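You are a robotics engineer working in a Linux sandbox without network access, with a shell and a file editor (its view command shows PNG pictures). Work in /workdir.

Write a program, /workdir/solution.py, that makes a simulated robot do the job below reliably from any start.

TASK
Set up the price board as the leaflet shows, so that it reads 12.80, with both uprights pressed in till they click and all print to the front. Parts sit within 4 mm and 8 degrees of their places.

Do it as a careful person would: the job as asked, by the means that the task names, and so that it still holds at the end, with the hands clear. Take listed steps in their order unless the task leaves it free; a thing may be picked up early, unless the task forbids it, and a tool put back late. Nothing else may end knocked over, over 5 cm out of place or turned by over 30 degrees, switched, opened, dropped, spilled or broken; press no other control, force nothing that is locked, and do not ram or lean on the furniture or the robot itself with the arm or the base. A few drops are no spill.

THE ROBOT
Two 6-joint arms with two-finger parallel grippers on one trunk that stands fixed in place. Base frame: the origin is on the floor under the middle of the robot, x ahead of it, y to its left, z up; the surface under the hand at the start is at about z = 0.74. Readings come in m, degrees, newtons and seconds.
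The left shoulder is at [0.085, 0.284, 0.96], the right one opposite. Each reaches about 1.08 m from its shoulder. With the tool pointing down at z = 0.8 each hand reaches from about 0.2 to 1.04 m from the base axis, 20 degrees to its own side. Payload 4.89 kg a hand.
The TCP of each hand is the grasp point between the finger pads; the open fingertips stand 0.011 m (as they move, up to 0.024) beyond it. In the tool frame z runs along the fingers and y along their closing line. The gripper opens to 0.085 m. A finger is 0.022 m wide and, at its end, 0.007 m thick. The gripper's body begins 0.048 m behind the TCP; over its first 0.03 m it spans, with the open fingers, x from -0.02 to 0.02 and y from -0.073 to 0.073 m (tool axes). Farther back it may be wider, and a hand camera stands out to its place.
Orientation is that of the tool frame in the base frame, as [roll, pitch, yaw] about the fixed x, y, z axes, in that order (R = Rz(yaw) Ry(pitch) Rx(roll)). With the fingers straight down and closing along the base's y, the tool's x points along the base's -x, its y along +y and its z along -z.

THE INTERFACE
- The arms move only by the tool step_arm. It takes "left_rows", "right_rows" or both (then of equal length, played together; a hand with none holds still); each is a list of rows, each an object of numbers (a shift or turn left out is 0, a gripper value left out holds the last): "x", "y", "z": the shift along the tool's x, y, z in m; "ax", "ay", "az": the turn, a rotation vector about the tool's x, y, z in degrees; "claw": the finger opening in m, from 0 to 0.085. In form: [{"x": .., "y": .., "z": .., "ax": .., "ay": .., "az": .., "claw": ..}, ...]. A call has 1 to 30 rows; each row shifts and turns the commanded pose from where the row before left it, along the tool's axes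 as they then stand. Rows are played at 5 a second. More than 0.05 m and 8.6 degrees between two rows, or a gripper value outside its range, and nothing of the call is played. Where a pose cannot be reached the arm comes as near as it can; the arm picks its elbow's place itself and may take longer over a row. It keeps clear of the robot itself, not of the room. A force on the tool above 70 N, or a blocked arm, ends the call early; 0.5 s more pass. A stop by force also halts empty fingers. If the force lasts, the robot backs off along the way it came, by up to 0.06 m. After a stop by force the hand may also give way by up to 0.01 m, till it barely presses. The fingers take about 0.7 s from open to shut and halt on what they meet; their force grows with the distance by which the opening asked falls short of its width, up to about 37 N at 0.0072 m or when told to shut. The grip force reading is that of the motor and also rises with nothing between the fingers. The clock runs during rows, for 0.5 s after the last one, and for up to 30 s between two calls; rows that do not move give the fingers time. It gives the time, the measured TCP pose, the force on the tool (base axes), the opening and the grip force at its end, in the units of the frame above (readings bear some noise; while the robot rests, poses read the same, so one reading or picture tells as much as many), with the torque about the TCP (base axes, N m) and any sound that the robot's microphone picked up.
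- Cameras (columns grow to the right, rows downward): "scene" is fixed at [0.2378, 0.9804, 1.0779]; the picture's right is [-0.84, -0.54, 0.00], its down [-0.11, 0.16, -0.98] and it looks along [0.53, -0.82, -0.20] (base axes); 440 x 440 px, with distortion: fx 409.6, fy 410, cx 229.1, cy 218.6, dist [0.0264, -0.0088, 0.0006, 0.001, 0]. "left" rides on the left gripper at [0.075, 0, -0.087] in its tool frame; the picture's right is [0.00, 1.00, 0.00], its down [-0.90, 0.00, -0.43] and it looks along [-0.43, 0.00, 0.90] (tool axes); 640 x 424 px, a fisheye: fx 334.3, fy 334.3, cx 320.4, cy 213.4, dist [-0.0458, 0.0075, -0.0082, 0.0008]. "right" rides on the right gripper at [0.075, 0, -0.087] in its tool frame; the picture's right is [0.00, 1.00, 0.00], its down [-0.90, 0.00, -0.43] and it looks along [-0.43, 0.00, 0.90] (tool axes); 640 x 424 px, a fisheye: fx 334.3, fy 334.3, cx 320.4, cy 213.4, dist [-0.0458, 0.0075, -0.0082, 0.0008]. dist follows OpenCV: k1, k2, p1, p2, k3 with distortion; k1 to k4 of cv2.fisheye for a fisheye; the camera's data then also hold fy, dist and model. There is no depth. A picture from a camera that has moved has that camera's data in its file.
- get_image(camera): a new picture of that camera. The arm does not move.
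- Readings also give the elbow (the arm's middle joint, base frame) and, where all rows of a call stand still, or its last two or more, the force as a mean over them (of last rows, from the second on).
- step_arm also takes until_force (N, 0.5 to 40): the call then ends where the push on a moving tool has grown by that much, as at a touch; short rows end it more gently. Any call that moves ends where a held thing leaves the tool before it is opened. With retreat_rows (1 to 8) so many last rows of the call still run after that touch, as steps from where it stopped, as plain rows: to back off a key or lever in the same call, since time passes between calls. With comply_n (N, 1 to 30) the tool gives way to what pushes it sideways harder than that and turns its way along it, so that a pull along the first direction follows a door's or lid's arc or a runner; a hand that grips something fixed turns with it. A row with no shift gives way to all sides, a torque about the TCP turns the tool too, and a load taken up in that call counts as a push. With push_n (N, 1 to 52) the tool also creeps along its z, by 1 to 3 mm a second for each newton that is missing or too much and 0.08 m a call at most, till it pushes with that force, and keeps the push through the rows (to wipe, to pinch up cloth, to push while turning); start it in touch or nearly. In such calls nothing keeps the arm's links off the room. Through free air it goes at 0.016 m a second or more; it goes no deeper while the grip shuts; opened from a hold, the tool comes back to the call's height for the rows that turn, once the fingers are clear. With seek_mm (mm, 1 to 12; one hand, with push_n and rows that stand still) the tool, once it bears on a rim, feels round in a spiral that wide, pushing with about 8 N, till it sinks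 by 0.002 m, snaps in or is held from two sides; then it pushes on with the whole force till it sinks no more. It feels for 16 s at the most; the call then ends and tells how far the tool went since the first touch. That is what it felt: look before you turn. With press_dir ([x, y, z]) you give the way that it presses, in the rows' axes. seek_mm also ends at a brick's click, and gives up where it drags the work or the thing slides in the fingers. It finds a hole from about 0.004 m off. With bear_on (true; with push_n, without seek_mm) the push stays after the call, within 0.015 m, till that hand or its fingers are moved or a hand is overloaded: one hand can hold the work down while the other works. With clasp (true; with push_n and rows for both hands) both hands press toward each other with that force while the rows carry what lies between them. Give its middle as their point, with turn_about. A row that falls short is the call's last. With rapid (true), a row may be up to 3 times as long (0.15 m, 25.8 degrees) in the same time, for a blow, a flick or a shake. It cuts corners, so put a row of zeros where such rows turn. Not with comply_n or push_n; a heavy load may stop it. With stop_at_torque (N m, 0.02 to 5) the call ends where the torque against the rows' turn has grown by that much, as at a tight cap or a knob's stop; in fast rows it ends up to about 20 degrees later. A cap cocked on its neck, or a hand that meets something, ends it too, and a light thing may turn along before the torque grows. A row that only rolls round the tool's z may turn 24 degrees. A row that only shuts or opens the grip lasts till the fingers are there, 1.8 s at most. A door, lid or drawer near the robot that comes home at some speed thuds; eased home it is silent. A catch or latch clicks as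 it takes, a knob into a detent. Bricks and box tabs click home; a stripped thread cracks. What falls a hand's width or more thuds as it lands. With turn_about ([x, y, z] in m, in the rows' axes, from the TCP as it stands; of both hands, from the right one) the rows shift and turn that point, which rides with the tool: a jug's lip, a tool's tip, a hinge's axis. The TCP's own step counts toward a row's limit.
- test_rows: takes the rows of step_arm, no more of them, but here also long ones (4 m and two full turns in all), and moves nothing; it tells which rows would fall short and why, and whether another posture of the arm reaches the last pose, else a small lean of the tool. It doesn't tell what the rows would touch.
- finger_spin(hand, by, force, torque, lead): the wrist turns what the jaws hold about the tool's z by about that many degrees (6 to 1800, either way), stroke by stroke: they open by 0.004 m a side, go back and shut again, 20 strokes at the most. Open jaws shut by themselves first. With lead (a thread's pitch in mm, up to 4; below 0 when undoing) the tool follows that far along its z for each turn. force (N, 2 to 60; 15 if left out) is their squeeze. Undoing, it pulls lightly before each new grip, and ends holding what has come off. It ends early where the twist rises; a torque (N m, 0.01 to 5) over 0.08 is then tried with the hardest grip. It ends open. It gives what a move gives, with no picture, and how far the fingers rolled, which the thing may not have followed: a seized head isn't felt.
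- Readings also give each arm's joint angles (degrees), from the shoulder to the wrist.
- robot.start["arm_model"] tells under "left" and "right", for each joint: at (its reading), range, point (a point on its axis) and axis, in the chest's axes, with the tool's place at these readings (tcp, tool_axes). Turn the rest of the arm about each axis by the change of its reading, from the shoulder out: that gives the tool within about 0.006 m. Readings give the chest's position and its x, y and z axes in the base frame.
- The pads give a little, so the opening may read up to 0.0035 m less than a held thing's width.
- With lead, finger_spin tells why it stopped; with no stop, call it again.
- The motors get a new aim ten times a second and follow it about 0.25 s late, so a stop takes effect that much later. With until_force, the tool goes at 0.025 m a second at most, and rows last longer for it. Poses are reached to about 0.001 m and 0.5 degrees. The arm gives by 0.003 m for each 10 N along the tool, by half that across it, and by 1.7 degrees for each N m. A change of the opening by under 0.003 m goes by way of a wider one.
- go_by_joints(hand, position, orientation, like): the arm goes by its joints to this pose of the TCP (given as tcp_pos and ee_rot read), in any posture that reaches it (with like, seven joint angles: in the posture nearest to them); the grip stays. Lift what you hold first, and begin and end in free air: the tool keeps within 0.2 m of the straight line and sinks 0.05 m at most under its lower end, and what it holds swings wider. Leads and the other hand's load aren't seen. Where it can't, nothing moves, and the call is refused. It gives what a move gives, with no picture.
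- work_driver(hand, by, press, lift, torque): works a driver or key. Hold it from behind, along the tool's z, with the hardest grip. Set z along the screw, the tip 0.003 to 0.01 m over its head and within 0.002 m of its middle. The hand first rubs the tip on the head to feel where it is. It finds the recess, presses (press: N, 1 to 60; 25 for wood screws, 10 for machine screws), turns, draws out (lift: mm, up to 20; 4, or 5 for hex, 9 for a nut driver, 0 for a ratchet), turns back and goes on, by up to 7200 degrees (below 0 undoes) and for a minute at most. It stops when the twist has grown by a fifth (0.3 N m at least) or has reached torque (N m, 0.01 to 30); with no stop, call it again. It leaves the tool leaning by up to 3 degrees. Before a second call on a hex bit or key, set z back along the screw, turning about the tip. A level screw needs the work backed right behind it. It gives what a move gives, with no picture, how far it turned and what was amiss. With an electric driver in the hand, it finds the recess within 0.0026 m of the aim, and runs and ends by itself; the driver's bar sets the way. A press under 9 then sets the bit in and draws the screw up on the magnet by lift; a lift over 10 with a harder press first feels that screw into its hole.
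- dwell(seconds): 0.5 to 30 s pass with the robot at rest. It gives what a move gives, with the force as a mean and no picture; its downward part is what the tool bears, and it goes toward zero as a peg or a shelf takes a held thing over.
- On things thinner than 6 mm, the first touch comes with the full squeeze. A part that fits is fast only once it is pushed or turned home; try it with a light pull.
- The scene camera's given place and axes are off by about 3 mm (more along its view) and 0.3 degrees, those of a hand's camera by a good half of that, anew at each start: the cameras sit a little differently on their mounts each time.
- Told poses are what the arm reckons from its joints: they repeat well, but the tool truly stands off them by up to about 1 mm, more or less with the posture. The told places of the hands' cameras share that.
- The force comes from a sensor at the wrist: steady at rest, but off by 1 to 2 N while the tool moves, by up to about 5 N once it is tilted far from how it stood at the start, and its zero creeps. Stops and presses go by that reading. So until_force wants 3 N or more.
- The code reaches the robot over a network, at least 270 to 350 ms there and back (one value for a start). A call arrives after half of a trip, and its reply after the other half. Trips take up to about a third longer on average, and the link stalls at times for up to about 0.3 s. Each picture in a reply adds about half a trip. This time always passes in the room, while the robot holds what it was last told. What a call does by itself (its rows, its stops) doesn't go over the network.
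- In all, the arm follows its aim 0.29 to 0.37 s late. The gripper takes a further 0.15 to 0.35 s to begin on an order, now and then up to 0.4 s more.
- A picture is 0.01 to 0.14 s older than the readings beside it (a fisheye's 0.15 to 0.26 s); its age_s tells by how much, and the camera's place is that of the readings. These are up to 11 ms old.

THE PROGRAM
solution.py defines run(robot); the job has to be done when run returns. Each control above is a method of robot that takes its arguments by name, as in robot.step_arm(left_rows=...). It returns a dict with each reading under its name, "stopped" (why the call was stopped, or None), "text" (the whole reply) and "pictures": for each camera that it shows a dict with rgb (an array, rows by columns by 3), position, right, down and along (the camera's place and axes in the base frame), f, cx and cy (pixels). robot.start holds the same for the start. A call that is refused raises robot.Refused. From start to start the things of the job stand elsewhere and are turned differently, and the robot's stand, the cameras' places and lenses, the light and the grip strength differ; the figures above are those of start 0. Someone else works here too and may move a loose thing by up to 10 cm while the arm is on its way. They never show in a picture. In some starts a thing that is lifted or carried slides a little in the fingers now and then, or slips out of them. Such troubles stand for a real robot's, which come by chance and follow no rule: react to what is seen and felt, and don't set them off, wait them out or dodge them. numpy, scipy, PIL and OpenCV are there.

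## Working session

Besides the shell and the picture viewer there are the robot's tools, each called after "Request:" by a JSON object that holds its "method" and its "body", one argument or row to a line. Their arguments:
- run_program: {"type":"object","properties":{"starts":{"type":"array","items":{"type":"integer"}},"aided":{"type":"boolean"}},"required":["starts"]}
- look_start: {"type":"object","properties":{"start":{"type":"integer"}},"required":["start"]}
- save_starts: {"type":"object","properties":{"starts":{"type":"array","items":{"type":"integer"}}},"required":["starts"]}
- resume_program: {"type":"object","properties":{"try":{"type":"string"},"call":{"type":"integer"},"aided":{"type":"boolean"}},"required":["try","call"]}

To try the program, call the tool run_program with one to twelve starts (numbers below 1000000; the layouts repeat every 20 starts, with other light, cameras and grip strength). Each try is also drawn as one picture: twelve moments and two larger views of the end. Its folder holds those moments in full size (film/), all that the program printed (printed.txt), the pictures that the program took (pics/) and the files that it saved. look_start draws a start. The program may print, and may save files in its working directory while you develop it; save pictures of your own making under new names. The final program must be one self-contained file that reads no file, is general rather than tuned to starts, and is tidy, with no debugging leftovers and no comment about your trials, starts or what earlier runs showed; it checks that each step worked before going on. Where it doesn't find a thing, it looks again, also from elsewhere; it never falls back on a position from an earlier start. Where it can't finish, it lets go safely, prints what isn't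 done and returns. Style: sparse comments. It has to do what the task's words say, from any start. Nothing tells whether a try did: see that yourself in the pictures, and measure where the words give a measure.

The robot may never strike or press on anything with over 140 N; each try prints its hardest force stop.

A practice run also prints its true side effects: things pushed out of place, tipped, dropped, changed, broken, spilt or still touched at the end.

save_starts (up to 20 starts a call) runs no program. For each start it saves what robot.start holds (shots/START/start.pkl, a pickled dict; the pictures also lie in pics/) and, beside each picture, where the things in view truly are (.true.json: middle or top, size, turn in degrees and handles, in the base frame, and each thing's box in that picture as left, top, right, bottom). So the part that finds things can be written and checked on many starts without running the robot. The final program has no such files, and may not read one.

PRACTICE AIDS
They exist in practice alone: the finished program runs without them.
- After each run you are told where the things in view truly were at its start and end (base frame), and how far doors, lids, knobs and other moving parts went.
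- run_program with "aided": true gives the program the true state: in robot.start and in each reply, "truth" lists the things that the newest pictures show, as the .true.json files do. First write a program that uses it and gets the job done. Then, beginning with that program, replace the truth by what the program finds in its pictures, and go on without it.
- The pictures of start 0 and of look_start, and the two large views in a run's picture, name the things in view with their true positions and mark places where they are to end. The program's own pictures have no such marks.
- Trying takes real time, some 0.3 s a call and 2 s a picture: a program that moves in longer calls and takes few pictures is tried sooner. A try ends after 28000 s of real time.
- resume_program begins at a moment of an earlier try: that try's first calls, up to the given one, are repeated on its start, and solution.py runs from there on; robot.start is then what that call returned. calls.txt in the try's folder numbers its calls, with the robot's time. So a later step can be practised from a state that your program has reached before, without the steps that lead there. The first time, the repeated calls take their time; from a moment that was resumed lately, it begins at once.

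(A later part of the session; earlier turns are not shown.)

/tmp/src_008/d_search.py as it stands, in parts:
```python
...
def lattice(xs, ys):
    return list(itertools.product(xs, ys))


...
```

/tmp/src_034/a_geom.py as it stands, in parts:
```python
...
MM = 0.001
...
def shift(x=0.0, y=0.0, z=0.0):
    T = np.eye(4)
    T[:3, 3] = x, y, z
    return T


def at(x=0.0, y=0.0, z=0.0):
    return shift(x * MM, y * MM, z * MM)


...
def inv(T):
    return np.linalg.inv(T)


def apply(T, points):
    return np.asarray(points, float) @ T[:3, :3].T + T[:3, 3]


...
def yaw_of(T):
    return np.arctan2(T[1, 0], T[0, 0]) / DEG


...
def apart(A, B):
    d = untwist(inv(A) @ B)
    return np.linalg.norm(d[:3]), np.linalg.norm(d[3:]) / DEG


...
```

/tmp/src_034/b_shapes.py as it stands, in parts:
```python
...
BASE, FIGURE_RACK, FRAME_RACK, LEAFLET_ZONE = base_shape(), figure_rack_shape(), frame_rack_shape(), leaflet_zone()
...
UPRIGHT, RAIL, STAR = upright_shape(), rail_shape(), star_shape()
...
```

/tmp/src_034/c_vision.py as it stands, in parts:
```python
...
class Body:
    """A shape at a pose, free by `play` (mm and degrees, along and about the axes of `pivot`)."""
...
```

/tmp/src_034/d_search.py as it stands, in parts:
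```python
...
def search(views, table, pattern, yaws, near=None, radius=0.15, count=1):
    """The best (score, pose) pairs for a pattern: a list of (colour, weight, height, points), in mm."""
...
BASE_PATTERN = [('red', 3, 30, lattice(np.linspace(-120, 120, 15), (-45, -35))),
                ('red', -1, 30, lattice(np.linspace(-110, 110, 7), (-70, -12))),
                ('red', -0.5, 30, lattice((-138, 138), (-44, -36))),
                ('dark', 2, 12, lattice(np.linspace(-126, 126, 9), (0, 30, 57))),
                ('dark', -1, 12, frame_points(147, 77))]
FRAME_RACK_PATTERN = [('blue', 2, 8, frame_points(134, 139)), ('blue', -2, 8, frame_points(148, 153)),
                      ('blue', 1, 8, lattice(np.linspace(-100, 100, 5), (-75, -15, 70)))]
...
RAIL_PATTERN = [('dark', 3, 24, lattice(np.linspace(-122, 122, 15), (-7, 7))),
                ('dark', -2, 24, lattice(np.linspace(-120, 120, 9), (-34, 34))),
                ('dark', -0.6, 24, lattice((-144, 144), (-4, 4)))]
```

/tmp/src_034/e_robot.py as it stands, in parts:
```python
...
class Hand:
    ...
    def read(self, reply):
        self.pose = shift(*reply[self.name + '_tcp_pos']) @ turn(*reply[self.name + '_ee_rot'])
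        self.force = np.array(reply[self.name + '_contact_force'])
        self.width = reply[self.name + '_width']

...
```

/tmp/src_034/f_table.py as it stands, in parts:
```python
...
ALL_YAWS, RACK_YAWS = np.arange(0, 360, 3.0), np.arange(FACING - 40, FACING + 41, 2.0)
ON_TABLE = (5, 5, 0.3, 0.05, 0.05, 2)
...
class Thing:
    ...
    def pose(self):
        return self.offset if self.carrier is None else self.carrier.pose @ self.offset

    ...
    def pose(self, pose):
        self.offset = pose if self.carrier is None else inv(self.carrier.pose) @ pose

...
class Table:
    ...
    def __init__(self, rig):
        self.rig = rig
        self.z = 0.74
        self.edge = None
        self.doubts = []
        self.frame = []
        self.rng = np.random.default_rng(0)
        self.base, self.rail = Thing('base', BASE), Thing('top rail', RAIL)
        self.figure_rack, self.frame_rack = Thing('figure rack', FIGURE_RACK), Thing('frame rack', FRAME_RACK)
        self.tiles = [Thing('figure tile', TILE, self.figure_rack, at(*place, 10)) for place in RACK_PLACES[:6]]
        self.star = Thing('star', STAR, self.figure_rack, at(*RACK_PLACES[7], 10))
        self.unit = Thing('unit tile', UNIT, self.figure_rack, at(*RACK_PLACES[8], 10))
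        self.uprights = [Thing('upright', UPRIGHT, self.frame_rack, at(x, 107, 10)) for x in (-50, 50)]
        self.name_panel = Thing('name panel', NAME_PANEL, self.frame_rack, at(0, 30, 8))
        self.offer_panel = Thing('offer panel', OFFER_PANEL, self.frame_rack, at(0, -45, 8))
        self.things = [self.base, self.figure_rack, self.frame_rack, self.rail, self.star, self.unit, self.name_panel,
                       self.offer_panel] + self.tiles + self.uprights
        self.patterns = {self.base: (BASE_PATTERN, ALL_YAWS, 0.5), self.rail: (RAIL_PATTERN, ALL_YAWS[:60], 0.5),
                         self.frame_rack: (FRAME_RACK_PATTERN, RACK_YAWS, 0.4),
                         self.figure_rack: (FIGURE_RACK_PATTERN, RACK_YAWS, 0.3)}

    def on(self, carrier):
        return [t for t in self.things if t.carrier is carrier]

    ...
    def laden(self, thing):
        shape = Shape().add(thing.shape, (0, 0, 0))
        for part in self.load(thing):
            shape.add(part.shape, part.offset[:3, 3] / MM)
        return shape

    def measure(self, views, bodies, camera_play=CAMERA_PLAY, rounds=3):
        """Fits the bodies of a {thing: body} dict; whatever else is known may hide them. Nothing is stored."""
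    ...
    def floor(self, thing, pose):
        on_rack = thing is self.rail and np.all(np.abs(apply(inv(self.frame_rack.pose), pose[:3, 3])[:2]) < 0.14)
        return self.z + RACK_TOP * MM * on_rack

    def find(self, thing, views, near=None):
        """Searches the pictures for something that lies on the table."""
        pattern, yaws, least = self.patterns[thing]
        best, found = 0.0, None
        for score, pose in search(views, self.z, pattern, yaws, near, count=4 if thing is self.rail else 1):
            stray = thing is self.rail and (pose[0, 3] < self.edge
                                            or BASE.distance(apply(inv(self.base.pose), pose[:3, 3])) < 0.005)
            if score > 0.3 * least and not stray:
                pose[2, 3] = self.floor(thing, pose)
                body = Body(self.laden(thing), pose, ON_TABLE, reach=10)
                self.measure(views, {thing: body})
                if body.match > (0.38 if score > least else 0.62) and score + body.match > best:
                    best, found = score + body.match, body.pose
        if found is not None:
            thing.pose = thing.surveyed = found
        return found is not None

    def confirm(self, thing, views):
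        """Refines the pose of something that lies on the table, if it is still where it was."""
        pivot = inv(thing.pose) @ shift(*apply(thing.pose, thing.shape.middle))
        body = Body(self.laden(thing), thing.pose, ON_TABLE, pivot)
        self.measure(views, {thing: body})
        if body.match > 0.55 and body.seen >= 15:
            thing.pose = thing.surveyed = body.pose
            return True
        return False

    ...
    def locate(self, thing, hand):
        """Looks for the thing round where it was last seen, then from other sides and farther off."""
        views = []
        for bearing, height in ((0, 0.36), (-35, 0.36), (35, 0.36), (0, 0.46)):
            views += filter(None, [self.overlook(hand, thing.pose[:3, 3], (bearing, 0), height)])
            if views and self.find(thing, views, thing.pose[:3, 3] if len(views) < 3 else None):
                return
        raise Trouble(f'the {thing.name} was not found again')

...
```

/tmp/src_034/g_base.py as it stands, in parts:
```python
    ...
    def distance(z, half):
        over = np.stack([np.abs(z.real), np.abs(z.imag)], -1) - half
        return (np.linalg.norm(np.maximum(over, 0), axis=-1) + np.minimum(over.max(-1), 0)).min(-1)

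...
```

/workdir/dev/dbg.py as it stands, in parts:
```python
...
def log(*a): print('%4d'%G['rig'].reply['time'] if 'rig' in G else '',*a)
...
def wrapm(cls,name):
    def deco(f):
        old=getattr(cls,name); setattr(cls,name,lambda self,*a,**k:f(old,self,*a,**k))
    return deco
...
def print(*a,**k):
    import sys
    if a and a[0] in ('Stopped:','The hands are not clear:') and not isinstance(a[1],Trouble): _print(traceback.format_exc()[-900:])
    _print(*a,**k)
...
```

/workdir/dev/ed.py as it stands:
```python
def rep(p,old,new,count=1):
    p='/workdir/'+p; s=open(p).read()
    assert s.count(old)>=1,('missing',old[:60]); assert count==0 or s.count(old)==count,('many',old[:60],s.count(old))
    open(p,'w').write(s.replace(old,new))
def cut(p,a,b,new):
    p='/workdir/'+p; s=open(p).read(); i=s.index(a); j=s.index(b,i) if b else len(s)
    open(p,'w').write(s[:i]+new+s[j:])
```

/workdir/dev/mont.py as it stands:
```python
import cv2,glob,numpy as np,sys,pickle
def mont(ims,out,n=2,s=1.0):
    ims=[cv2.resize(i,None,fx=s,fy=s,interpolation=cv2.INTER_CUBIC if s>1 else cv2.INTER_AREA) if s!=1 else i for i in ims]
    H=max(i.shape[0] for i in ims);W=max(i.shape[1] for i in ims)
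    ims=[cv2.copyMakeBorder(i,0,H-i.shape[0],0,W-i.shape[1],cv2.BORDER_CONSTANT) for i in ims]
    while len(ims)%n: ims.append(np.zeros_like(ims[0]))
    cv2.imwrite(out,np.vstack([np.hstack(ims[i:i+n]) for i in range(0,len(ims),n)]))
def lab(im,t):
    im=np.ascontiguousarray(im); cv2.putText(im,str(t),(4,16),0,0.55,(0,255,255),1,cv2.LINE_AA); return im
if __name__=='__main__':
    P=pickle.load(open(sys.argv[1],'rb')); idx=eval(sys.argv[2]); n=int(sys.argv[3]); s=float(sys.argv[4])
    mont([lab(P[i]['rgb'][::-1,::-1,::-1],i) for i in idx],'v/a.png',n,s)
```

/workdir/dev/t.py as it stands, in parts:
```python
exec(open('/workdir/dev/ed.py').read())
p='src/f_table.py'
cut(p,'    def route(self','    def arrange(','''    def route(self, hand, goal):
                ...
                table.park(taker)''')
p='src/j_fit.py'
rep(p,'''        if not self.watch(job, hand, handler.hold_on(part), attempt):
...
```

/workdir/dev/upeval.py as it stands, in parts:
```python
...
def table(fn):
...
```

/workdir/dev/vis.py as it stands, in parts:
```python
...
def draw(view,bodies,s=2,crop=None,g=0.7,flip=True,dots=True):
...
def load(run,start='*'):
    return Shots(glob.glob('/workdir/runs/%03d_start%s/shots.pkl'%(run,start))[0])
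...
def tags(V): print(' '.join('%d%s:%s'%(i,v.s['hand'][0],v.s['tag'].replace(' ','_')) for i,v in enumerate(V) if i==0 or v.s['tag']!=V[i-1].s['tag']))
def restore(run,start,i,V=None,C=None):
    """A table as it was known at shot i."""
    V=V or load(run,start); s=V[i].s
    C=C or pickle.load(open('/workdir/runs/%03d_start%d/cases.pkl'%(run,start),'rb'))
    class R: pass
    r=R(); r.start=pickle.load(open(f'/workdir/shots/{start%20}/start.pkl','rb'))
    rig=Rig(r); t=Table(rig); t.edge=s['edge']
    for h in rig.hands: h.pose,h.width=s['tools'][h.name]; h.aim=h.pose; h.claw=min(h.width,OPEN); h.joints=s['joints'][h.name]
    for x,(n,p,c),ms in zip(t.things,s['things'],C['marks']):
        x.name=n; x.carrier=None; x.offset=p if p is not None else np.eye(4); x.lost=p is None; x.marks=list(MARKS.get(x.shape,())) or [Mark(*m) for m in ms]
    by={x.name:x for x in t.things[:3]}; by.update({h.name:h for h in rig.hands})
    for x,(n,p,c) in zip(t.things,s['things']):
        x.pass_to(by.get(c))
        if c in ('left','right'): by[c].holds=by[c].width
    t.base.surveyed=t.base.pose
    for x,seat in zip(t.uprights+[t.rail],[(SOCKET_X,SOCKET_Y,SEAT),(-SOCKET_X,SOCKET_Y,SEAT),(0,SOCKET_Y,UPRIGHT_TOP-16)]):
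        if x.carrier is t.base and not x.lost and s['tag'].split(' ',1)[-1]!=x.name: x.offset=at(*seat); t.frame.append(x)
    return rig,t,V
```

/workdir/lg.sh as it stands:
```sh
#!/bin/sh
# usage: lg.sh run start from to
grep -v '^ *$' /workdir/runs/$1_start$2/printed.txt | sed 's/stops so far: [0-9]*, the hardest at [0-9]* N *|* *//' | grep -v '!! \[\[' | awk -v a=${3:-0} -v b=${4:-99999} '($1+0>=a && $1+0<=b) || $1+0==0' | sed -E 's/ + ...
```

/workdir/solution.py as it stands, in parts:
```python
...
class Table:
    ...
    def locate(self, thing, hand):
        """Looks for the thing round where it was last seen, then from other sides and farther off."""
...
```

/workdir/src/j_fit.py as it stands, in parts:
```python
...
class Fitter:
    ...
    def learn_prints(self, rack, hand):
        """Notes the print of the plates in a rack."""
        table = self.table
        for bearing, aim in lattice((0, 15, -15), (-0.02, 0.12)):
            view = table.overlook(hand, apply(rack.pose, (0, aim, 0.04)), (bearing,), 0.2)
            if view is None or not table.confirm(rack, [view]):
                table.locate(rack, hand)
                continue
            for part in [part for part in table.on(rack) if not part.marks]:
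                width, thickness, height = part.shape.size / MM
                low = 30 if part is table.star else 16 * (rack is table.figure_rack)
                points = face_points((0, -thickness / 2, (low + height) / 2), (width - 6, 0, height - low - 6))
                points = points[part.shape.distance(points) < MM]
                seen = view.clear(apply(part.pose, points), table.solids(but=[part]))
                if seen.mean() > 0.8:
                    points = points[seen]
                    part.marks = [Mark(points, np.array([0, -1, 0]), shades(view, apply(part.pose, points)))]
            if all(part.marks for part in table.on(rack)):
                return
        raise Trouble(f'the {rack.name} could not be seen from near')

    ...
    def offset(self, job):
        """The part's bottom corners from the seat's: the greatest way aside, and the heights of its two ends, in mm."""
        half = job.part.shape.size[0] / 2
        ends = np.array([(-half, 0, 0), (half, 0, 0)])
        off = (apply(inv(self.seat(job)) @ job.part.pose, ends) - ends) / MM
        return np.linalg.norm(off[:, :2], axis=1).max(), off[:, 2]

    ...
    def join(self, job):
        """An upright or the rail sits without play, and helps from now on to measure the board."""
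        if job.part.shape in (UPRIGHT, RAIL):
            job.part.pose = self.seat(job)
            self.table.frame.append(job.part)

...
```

```bash
cd /workdir; export OMP_NUM_THREADS=1 OPENBLAS_NUM_THREADS=1; ./lg.sh 036 227 760 999 | cut -c1-150; cat > /tmp/q.py <<'E'
exec(open('/workdir/dev/vis.py').read())
V=load(36,227); C=pickle.load(open('/workdir/runs/036_start227/cases.pkl','rb'))
tags(V[:0] or [V[i] for i in range(len(V))])
refs=[i for i in range(1,len(V)) if V[i].s['tag'].startswith('ref') and V[i-1].s['tag']!=V[i].s['tag']]
for i in refs:
    rig,t,_=restore(36,227,i,V,C); vs=V[i:i+4]; out=[]
    for th in (t.base,t.figure_rack,t.frame_rack,t.rail):
        b=Body(t.laden(th),th.pose,ON_TABLE,inv(th.pose)@shift(*apply(th.pose,th.shape.middle))); t.measure(vs,{th:b}); out.append('%.2f/%d %.1f'%(b.match,b.seen,apart(b.pose,th.pose)[0]/MM))
    print(i,V[i].s['tag'],out)
th=t.figure_rack; ims=[]
for k in (i,i+2,i+4,i+5):
    b=Body(t.laden(th),th.pose,ON_TABLE); vs=t.measure([V[k]],{th:b}); print(k,b.match,b.seen); ims.append(draw(vs[0],[b],1.5))
mont(ims,'/workdir/v/a.png',2,1)
E
python /tmp/q.py
```

```text
 763 sight #151 ba 0.68/119 to 0.90/78 L0.79 MOVED [-0.5 -0.9 2.3 -0.9 0.2 -0.2] at [0.4 1.3 62.7 -0.8 -0.1 -0.2]
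 768 sight #153 ba 0.67/118 to 0.93/93 L0.80 at [0.2 0.4 28.0 0.3 0.2 -0.2]
 774 sight #155 ba 0.62/101 to 0.87/89 L0.80 at [0.7 -0.3 4.3 0.1 -0.5 0.0]
 778 bring -5 True [-0.7 -0.1 0.8 -0.1 0.0 -0.1]
 783 sight #157 ba 0.72/128 to 0.92/137 L0.78 at [-0.1 -0.2 1.2 -0.3 0.1 0.2]
 783 PART star call 389
 821 TROUBLE the figure rack was not found again
 840 TROUBLE the figure rack was not found again
 859 TROUBLE the figure rack was not found again
 877 TROUBLE the figure rack was not found again
 896 TROUBLE the figure rack was not found again
 896 TROUBLE the star is not fitted: the figure rack was not found again
Stopped: the star is not fitted: the figure rack was not found again
Not in place: star
 903 cpu 94
0l: 11r:take_top_rail 19l:ref_unit_tile 25l:sight_unit_tile 33l:ref_tile_0 39l:sight_tile_0 47l:ref_tile_8 52l:sight_tile_8 60l:ref_tile_2 66l:sight_tile_2 74l:ref_tile_1 80l:sight_tile_1 88l:ref_upright 93l:sight_upright 103l:ref_upright 108l:sight_upright 116l:ref_name_panel 121l:sight_name_panel 131l:ref_offer_panel 136l:sight_offer_panel 146l:ref_top_rail 151l:sight_top_rail 159l:ref_star
19 ref unit tile ['0.87/399 3.6', '0.81/318 1.2', '0.85/359 1.2', '0.97/134 1.1']
33 ref tile 0 ['0.85/371 0.5', '0.78/297 1.2', '0.84/355 0.2', '0.98/132 0.2']
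47 ref tile 8 ['0.82/344 0.2', '0.78/290 1.0', '0.87/363 0.4', '0.97/93 0.3']
60 ref tile 2 ['0.78/311 0.6', '0.76/275 2.3', '0.86/360 0.3', '0.98/96 0.5']
74 ref tile 1 ['0.75/278 0.4', '0.76/270 0.5', '0.87/363 0.2', '0.98/94 0.1']
88 ref upright ['0.73/259 0.1', '0.76/257 3.2', '0.85/356 0.1', '0.97/95 0.5']
103 ref upright ['0.72/242 1.3', '0.78/264 0.4', '0.86/301 0.7', '0.96/129 0.5']
116 ref name panel ['0.78/427 0.5', '0.73/243 0.7', '0.86/283 0.6', '0.96/129 0.1']
131 ref offer panel ['0.76/389 1.0', '0.77/247 1.2', '0.84/207 0.8', '0.98/94 0.2']
146 ref top rail ['0.74/380 0.9', '0.79/252 1.6', '0.85/137 1.1', '0.97/89 0.6']
159 ref star ['0.77/441 0.8', '0.79/247 0.3', '0.90/146 0.3', '0.94/101 1.0']
159 0.6343283582089553 85
161 0.7522123893805309 85
163 0.5545454545454546 122
164 0.7045454545454546 93
```

View /workdir/v/a.png

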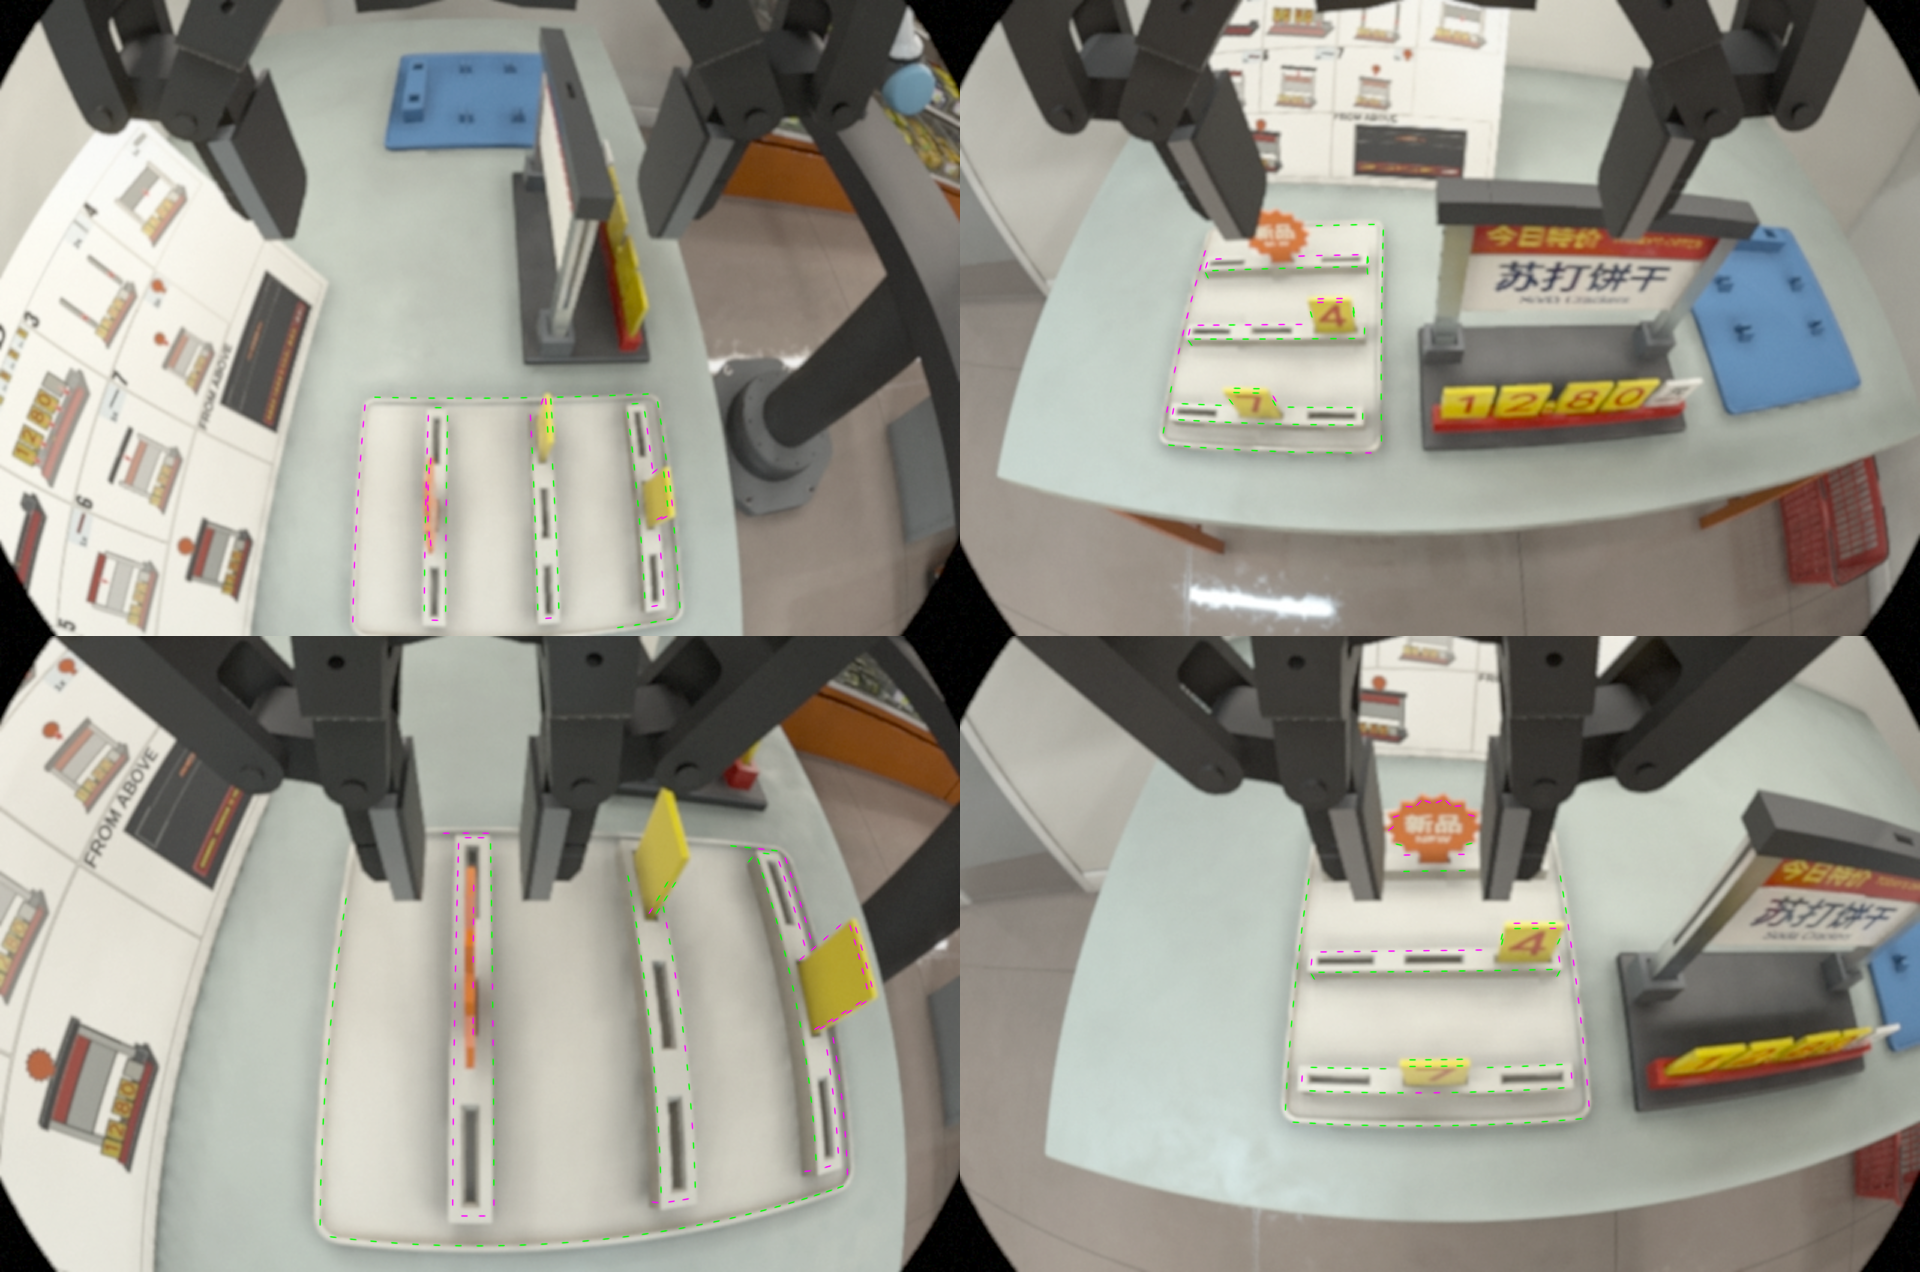

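```bash
cd /workdir; export OMP_NUM_THREADS=1 OPENBLAS_NUM_THREADS=1; sed -n 1,103p src/d_search.py; ./lg.sh 036 231 600 690 | cut -c1-170; cat > /tmp/q.py <<'E'
exec(open('/workdir/dev/vis.py').read())
V=load(36,231); C=pickle.load(open('/workdir/runs/036_start231/cases.pkl','rb'))
last=None
for i in range(len(V)):
    n,p,c=V[i].s['things'][3]
    if p is not None and (last is None or apart(p,last)[0]>0.004): print(i,V[i].s['tag'],c,p[:3,3]/MM,yaw_of(p)); last=p
ims=[]
for k in (131,136,137,138):
    rig,t,_=restore(36,231,k,V,C); ims.append(lab(draw(V[k],[Body(RAIL,t.rail.pose)],1),str(k)))
mont(ims,'/workdir/v/a.png',2,1)
E
python /tmp/q.py
```

```text
# ---------------------------------------------------------------- finding things by their colours

CELL = 0.004
TABLE_AREA = (0.32, 1.32), (-0.8, 0.8)


def ramp(value, zero, one):
    return np.clip((value - zero) / (one - zero), 0, 1)


def colour_maps(view, table):
    """For each colour a map from -1 (absent) to 1, measured against the table's colour; 0 behind the hands."""
    if hasattr(view, 'maps'):
        return view.maps
    h, w = view.rgb.shape[:2]
    coarse = np.stack(np.meshgrid(np.arange(1.5, w, 4), np.arange(1.5, h, 4)), -1)
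    rays = view.rays(coarse).reshape(-1, 3)
    spots = view.pose[:3, 3] + rays * np.clip((table - view.pose[2, 3]) / np.minimum(rays[:, 2:], -1e-3), 0, 2)
    free = view.clear(spots).reshape(coarse.shape[:2])
    log = np.log(cv2.GaussianBlur(view.rgb, (0, 0), 0.7) + 8)
    ground = log[2::4, 2::4][free & ((spots[:, 0] > 0.5) & (spots[:, 0] < 1.15)).reshape(free.shape)]
    if len(ground) < 100:
        ground = log[2::4, 2::4].reshape(-1, 3)
    casts = np.ptp(ground - np.median(ground - ground.mean(1, keepdims=True), axis=0), axis=1)
    ground = ground[casts <= max(np.percentile(casts, 30), 0.2)]
    ground = ground[ground[:, 1] >= np.percentile(ground[:, 1], 90) - 0.35]
    r, g, b = np.moveaxis(log - np.median(ground, axis=0), -1, 0)
    light = (r + g + b) / 3
    grey = ramp(np.maximum(np.abs(r - g), np.abs(r - b)), 0.42, 0.28)
    maps = dict(red=ramp(r - g, 0.5, 0.75) * ramp(g - b, 0.45, 0.3),
                orange=ramp(r - g, 0.4, 0.6) * ramp(g - b, 0.3, 0.45),
                yellow=ramp(g - b, 0.18, 0.42) * ramp(r - g, 0.55, 0.4),
                blue=ramp(b - r, 0.25, 0.45),
                dark=ramp(light, -0.4, -0.65) * grey,
                pale=ramp(light, -0.6, -0.4) * grey)
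    free = cv2.erode(cv2.resize(free.astype(np.uint8), (w, h), interpolation=cv2.INTER_NEAREST), np.ones((7, 7)))
    view.maps = {name: ((2 * m - 1) * free).astype(np.float32) for name, m in maps.items()}
    view.free = free.astype(np.float32)
    return view.maps


def colour_at(views, table, colour, points):
    """The colour map's mean over the views at these points; 0 where none of them sees."""
    total, count = np.zeros(points.shape[:-1], np.float32), np.zeros(points.shape[:-1], np.float32)
    for view in views:
        layer = colour_maps(view, table)[colour]
        uv = view.project(points)
        u, v = np.moveaxis(np.clip(np.round(uv), 0, np.array(layer.shape[::-1]) - 1).astype(int), -1, 0)
        seen = view.inside(uv)
        total += layer[v, u] * seen
        count += view.free[v, u] * seen
    return total / np.maximum(count, 1)


def search(views, table, pattern, yaws, near=None, radius=0.15, count=1):
    """The best (score, pose) pairs for a pattern: a list of (colour, weight, height, points), in mm."""
    area = TABLE_AREA if near is None else [span(c, 2 * radius + 0.4) for c in near[:2]]
    xs, ys = (np.arange(*limits, CELL) for limits in area)
    grid = np.stack(np.meshgrid(xs, ys, [table], indexing='ij'), -1)[:, :, 0]
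    layers = {key: np.pad(colour_at(views, table, key[0], grid + UP * key[1] * MM), 60)
              for key in {(colour, height) for colour, _, height, _ in pattern}}
    scores = np.zeros((len(yaws), len(xs), len(ys)), np.float32)
    for score, yaw in zip(scores, yaws):
        for colour, weight, height, points in pattern:
            cells = np.round(np.array(points) * MM @ turn(z=yaw)[:2, :2].T / CELL).astype(int) + 60
            part = sum(layers[colour, height][i:i + len(xs), j:j + len(ys)] for i, j in cells)
            score += part * (weight / len(points))
    scores /= sum(abs(part[1]) for part in pattern)
    if near is not None:
        scores[:, np.linalg.norm(grid[..., :2] - near[:2], axis=-1) > radius] = -1
    found = []
    for _ in range(count):
        k, i, j = np.unravel_index(scores.argmax(), scores.shape)
        k0, i0, j0 = max(k - 3, 0), max(i - 6, 0), max(j - 6, 0)
        peak = np.maximum(scores[k0:k + 4, i0:i + 7, j0:j + 7] - scores[k, i, j] + 0.03, 0)
        dk, di, dj = np.tensordot(np.indices(peak.shape), peak, 3) / peak.sum()
        yaw = yaws[k0] + dk * (yaws[1] - yaws[0])
        found.append((float(scores[k, i, j]), planar(xs[i0] + di * CELL, ys[j0] + dj * CELL, yaw, table)))
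        scores[:, max(i - 15, 0):i + 16, max(j - 15, 0):j + 16] = -1
    return found


def frame_points(half_x, half_y):
    t = np.linspace(-0.95, 0.95, 9)
    return lattice(t * half_x, (-half_y, half_y)) + lattice((-half_x, half_x), t * half_y)


BASE_PATTERN = [('red', 3, 30, lattice(np.linspace(-120, 120, 15), (-45, -35))),
                ('red', -1, 30, lattice(np.linspace(-110, 110, 7), (-70, -12))),
                ('red', -0.5, 30, lattice((-138, 138), (-44, -36))),
                ('dark', 2, 12, lattice(np.linspace(-126, 126, 9), (0, 30, 57))),
                ('dark', -1, 12, frame_points(147, 77))]
FRAME_RACK_PATTERN = [('blue', 2, 8, frame_points(134, 139)), ('blue', -2, 8, frame_points(148, 153)),
                      ('blue', 1, 8, lattice(np.linspace(-100, 100, 5), (-75, -15, 70)))]
FIGURE_RACK_PATTERN = [('yellow', 1, z, [(x + dx, y) for x, y in RACK_PLACES[:6] for dx in (-16, 16)])
                       for z in (30, 45, 60, 73)]
FIGURE_RACK_PATTERN += [('yellow', -0.5, 73, [(x + dx, y + 16) for x, y in RACK_PLACES[:6] for dx in (-12, 12)]),
                        ('orange', 0.7, 45, lattice((-12, 12), (70,))), ('orange', 0.3, 90, lattice((-8, 8), (70,)))]
RAIL_PATTERN = [('dark', 3, 24, lattice(np.linspace(-122, 122, 15), (-7, 7))),
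                ('dark', -2, 24, lattice(np.linspace(-120, 120, 9), (-34, 34))),
                ('dark', -0.6, 24, lattice((-144, 144), (-4, 4)))]
 601 sight #129 ba 0.84/158 of 0.95/83 L0.78 at [0.0 0.7 25.7 0.8 -0.0 -0.2]
 606 bring -5 True [0.1 0.7 1.5 0.4 -0.1 0.1]
 611 sight #131 ba 0.76/177 of 0.83/112 L0.80 at [-0.0 -0.9 1.0 -0.5 -0.2 -0.1]
 611 PART top rail call 314
 643 close True right w 23.9/24.0 c y d [0.0 0.0 -1.0] [0.0 0.0 28.0] world [0.0 0.0 -1.0] off [0.5 -0.3 0.7]
 651 sight #138 ba 0.82/159 to 0.91/80 L0.00 MOVED [-98.1 -0.3 0.6 -1.3 -0.2 0.3] at [-99.9 1.4 60.6 -0.5 -0.6 0.1]
 659 sight #140 ba 0.87/154 to 0.96/90 L-1.00 at [0.8 0.7 28.8 0.6 0.1 -0.3]
 664 sight #142 ba 0.86/137 to 0.93/86 L-1.00 at [0.1 1.3 5.1 0.5 0.0 -0.5]
 668 bring -5 True [-0.7 0.8 0.2 0.4 -0.2 -0.4]
 673 sight #144 ba 0.88/128 to 0.95/126 L0.79 at [-0.4 -0.3 0.9 0.3 -0.1 0.0]
 673 PART star call 345
The price board is set up.
6  None [ 528.53 -421.45  739.97] 85.86763426430592
138 sight top rail right [712.24 -10.98 999.92] -88.60000000000001
140 sight top rail right [710.26 -13.69 968.07] -88.27176244892489
142 sight top rail right [711.82 -13.06 944.87] -88.68860785438062
144 sight top rail base [712.01 -11.93 939.63] -88.84339849121697
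```

View /workdir/v/a.png

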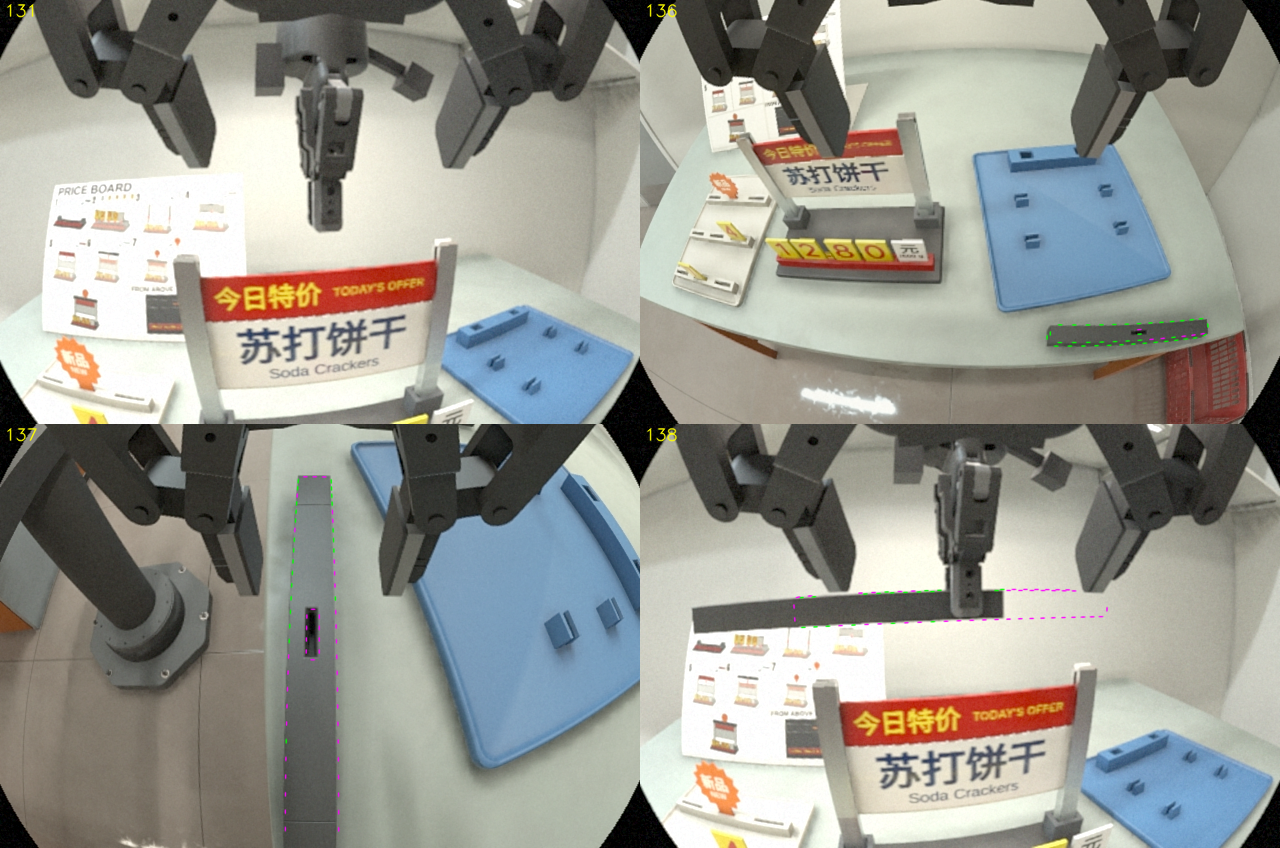

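```bash
cd /workdir; export OMP_NUM_THREADS=1 OPENBLAS_NUM_THREADS=1; cat > /tmp/q.py <<'E'
exec(open('/workdir/dev/ed.py').read())
cut('src/d_search.py',"FIGURE_RACK_PATTERN = [","RAIL_PATTERN = [","")
rep('src/d_search.py',"""                ('dark', -0.6, 24, lattice((-144, 144), (-4, 4)))]
""","""                ('dark', -0.6, 24, lattice((-144, 144), (-4, 4)))]


def figure_rack_pattern(places):
    \"\"\"The star, and figure tiles at these places.\"\"\"
    share = len(places) / 6
    return [('yellow', share, z, [(x + dx, y) for x, y in places for dx in (-16, 16)]) for z in (30, 45, 60, 73)] \\
        + [('yellow', -share / 2, 73, [(x + dx, y + 16) for x, y in places for dx in (-12, 12)]),
           ('orange', 0.7, 45, lattice((-12, 12), (70,))), ('orange', 0.3, 90, lattice((-8, 8), (70,)))]
""")
cut('src/f_table.py',"        self.patterns = {","\n    def on(self","")
rep('src/f_table.py',"""    def find(self, thing, views, near=None):
        \"\"\"Searches the pictures for something that lies on the table.\"\"\"
        pattern, yaws, least = self.patterns[thing]
""","""    def pattern(self, thing):
        \"\"\"The colours by which a thing is searched for, its possible turns, and the score of a likely find.\"\"\"
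        places = [tile.offset[:2, 3] / MM for tile in self.tiles if tile.carrier is self.figure_rack]
        return {self.base: (BASE_PATTERN, ALL_YAWS, 0.5), self.rail: (RAIL_PATTERN, ALL_YAWS[:60], 0.5),
                self.frame_rack: (FRAME_RACK_PATTERN, RACK_YAWS, 0.4),
                self.figure_rack: (figure_rack_pattern(places), RACK_YAWS, 0.3)}[thing]

    def find(self, thing, views, near=None):
        \"\"\"Searches the pictures for something that lies on the table.\"\"\"
        pattern, yaws, least = self.pattern(thing)
""")
rep('src/f_table.py',"""            if views and self.find(thing, views, thing.pose[:3, 3] if len(views) < 3 else None):
                return
""","""            near = thing.pose[:3, 3] if len(views) < 3 else None
            if views and (self.find(thing, views, near) or len(views) > 1 and self.confirm(thing, views)):
                return
""")
E
python /tmp/q.py; cat > dev/rk.py <<'E'
# finds the large things again at each stage, from a wrong guess
exec(open('/workdir/dev/vis.py').read())
rng=np.random.default_rng(1)
for run,st in eval(sys.argv[1]):
    V=load(run,st); C=pickle.load(open('/workdir/runs/%03d_start%d/cases.pkl'%(run,st),'rb'))
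    refs=[i for i in range(1,len(V)) if V[i].s['tag'].startswith('ref') and V[i-1].s['tag']!=V[i].s['tag']]
    out=[]
    for i in refs[::2]:
        rig,t,_=restore(run,st,i+4,V,C); vs=V[i:i+4]; row=''
        for th in (t.figure_rack,t.frame_rack,t.base):
            true=th.pose; a=rng.uniform(0,6.3); th.pose=shift(0.1*np.cos(a),0.1*np.sin(a))@true
            c=t.confirm(th,vs); ok=c or t.find(th,vs,th.pose[:3,3]); d=apart(true,th.pose)[0]/MM
            row+=('C' if c else '')+('.' if ok and d<3 else '(%s %.0f)'%(th.name[:3],d) if ok else '(%s -)'%th.name[:3]); th.pose=th.surveyed=true
        out.append(row)
    print(run,st,' '.join(out),flush=True)
E
(python dev/rk.py "[(36,227),(36,228),(36,229),(36,231),(36,232)]" > /tmp/r0.txt 2>&1 & python dev/rk.py "[(36,235),(36,239),(36,222),(36,223),(36,226)]" > /tmp/r1.txt 2>&1; wait); cat /tmp/r0.txt /tmp/r1.txt
```

```text
36 227 ... ... ... ..(bas -) ... ...
36 228 ... ... ... ..(bas -) (fig 3).. ...
36 229 ... ... ... ... ... ...
36 231 ... ... ... ... ... ...
36 232 ... ... ... ..(bas -) ... ...
36 235 C(fig 91).. ... ... ..(bas -) ... ...
36 239 ... ... ... ..(bas -) ..(bas -) ..(bas -)
36 222 ... ... ... .(fra 3). .(fra 4). .(fra 5).
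36 223 ... ... ... ..(bas -) ..(bas -) ...
36 226 ... ... ... ..(bas -) ... ...
```

```bash
cd /workdir; export OMP_NUM_THREADS=1 OPENBLAS_NUM_THREADS=1; cat > /tmp/q.py <<'E'
exec(open('/workdir/dev/vis.py').read())
import time
for run,st,ks in [(36,239,(4,6,8,10)),(36,223,(6,8)),(36,235,(0,))]:
    V=load(run,st); C=pickle.load(open('/workdir/runs/%03d_start%d/cases.pkl'%(run,st),'rb'))
    refs=[i for i in range(1,len(V)) if V[i].s['tag'].startswith('ref') and V[i-1].s['tag']!=V[i].s['tag']]
    for k in ks:
        i=refs[k]; rig,t,_=restore(run,st,i+4,V,C); vs=V[i:i+4]; th=t.base if k else t.figure_rack
        pat,yaws,least=t.pattern(th); t0=time.time()
        sc,pose=search(vs,t.z,pat,yaws,th.pose[:3,3])[0]; t1=time.time()-t0
        b=Body(t.laden(th),pose,ON_TABLE,reach=10); t.measure(vs,{th:b})
        print(st,k,V[i].s['tag'],len(t.frame),'score %.2f'%sc,np.round(apart(pose,th.pose),3),'match %.2f'%b.match,np.round(apart(b.pose,th.pose),3),'%.1fs'%t1)
        if not k:
            for s in (-90,90):
                b=Body(t.laden(th),th.pose@at(0,s,0),ON_TABLE); t.measure(vs,{th:b}); print(b.match,b.seen)
E
python /tmp/q.py
```

```text
239 4 ref tile 1 0 score 0.42 [0.01 1.29] match 0.73 [0.   0.12] 0.5s
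239 6 ref upright 0 score 0.30 [0.01 1.33] match 0.64 [0.   0.08] 0.4s
239 8 ref offer panel 2 score 0.27 [0.01 1.37] match 0.71 [0.   0.11] 0.4s
239 10 ref star 3 score 0.22 [0.01 1.36] match 0.71 [0.  0.1] 0.5s
223 6 ref upright 0 score 0.36 [0.01 1.57] match 0.66 [0.   0.07] 0.5s
223 8 ref offer panel 2 score 0.32 [0.01 1.48] match 0.70 [0.   0.02] 0.5s
235 0 ref unit tile 0 score 0.67 [0.   0.38] match 0.86 [0.   0.09] 0.4s
0.5578406169665809 217
0.5770308123249299 206
```

```bash
cd /workdir; export OMP_NUM_THREADS=1 OPENBLAS_NUM_THREADS=1; cat > /tmp/q.py <<'E'
exec(open('/workdir/dev/ed.py').read())
cut('src/f_table.py',"        best, found = 0.0, None\n","\n    def confirm(","""        best, found = 0.0, thing.pose
        for score, pose in search(views, self.z, pattern, yaws, near, count=4 if thing is self.rail else 1):
            stray = thing is self.rail and (pose[0, 3] < self.edge
                                            or BASE.distance(apply(inv(self.base.pose), pose[:3, 3])) < 0.005)
            if score > 0.3 * least and not stray:
                thing.pose = shift(z=self.floor(thing, pose) - self.z) @ pose
                body = Body(self.laden(thing), thing.pose, ON_TABLE, reach=10)
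                self.measure(views, {thing: body})
                if body.match > (0.38 if score > least else 0.62) and score + body.match > best:
                    best, found = score + body.match, body.pose
        thing.pose = found
        if best:
            thing.surveyed = found
        return best > 0
""")
E
python /tmp/q.py; (python dev/rk.py "[(36,227),(36,228),(36,232)]" > /tmp/r0.txt 2>&1 & python dev/rk.py "[(36,235),(36,239),(36,223),(36,226)]" > /tmp/r1.txt 2>&1; wait); cat /tmp/r0.txt /tmp/r1.txt; cat src/g_base.py | sed -n 1,156p | grep -n "find\|confirm\|locate"; cat dev/fk.py | head -30
```

```text
36 227 ... ... ... ... ... ...
36 228 ... ... ... ... (fig 3).. ...
36 232 ... ... ... ... ... ...
36 235 C(fig 91).. ... ... ... ... ...
36 239 ... ... ... ... ... ...
36 223 ... ... ... ... ... ...
36 226 ... ... ... ... ... ...
138:        if not table.confirm(base, [rig.look(hand)]):
139:            table.locate(base, hand)
155:        if not table.confirm(base, [rig.look(hand)]):
156:            table.locate(base, hand)
exec(open('/workdir/dev/fake.py').read())
import sys
def fakefit(rig,t):
    f=Fitter(t); f.read_tiles=lambda:dict(zip('871024',t.tiles)); f.sight=lambda *a,**k:True
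    t.locate=lambda *a:None
    h=f.handler
    oc=h.close_on
    def close_on(hand,part,grip):
        rig.grip=lambda hh,c:(setattr(hh,'claw',c),setattr(hh,'width',max(c,grip.width) if c==0 else c))
        g=grip.pose; LOG.append('%s:%s c%s d%s p%s'%(part.name[:6],hand.name[0],np.round(g[:3,1]).astype(int),g[:3,2].round(1),(g[:3,3]/MM).round()))
        return oc(hand,part,grip)
    h.close_on=close_on
    def play(paths,**o):
        for hh,p in paths.items():
            if np.isnan(hh.posture(np.array(p))[0]).any() or hh.posture(np.array(p))[0][:,2].min()<3: raise Exception('unreachable')
            hh.pose=hh.aim=p[-1]; hh.width=max(hh.claw,hh.holds)
            rig.rows=getattr(rig,'rows',0)+len(p)
    rig.play=play
    def finish(job): job.part.pose=f.seat(job); return True
    f.finish=finish
    h.sight_held=lambda p:None
    f.finder.remember=lambda part:(f.finder.tour(),setattr(f.finder,'vacated',(part.pose,part.shape)))
    ow=f.watch
    def watch(job,hand,*a):
        r=ow(job,hand,*a); o=rig.other(hand); e=apply(inv(t.base.pose),(o.pose@o.mount)[:3,3])/MM-np.array([*job.seat[:2],job.mouth])
        LOG.append('  watch %s:%s b%.0f r%.0f d%.0f'%(job.part.name[:4],r,np.degrees(np.arctan2(e[0],-e[1])),np.degrees(np.arcsin(e[2]/np.linalg.norm(e))),np.linalg.norm(e))); return r
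    f.watch=watch
    return f
LOG=[]
if __name__=='__main__':
```

```bash
cd /workdir; cat > /tmp/q.py <<'E'
exec(open('/workdir/dev/ed.py').read())
rep('src/j_fit.py',"""            if view is None or not table.confirm(rack, [view]):
                table.locate(rack, hand)
                continue
""","""            if view is None:
                continue
            if not table.confirm(rack, [view]):
                table.locate(rack, hand)
""")
E
python /tmp/q.py; cat >> dev/dbg.py <<'E'
@wrapm(Table,'confirm')
def _(old,self,thing,views):
    G['meas']=[]; p=thing.pose; r=old(self,thing,views); b=G['meas'][-1][0][thing]; d=apart(p,thing.pose)[0]/MM
    if b.match<0.62 or b.seen<20 or d>6: log('  CONFIRM',thing.name,r,len(views),'#%s %.2f/%d'%(getattr(views[0],'no',-1),b.match,b.seen),'moved %.0f'%d)
    return r
@wrapm(Table,'locate')
def _(old,self,thing,hand):
    p=thing.pose; old(self,thing,hand); log('  LOCATE',thing.name,'moved %.0f'%(apart(p,thing.pose)[0]/MM))
E
cat > ev.sh <<'E'
#!/bin/sh
# events only
for d in /workdir/runs/$1_start*; do s=${d##*start}; echo "== $s"; /workdir/lg.sh $1 $s | grep -v -E 'heard: snap|bring -5|close True|PART|^ ?[0-9]+ base| cpu | final |set up' | awk '!/ sight/ {print; next} /MOVED/ {s=$0; sub(/.*MOVED \[/,"",s); sub(/\].*/,"",s); n=split(s,a," "); for(i=1;i<=n;i++) if(a[i]>10||a[i]<-10){print;break}}' | head -${2:-30}; done
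E
sed 's/^DROP\[.seed.\]=2;.*/DROP["seed"]=3; DROP["share"]=(0.05,0.95); DROP["parts"]=["upright","panel","rail","star","tile 8"]/' dev/e14.py > dev/e16.py; tail -1 dev/e16.py; ./mk.sh e16; python -c "compile(open('solution.py').read(),'s','exec')"; awk 'length>120' src/*.py
```

```text
DROP["seed"]=3; DROP["share"]=(0.05,0.95); DROP["parts"]=["upright","panel","rail","star","tile 8"]
```

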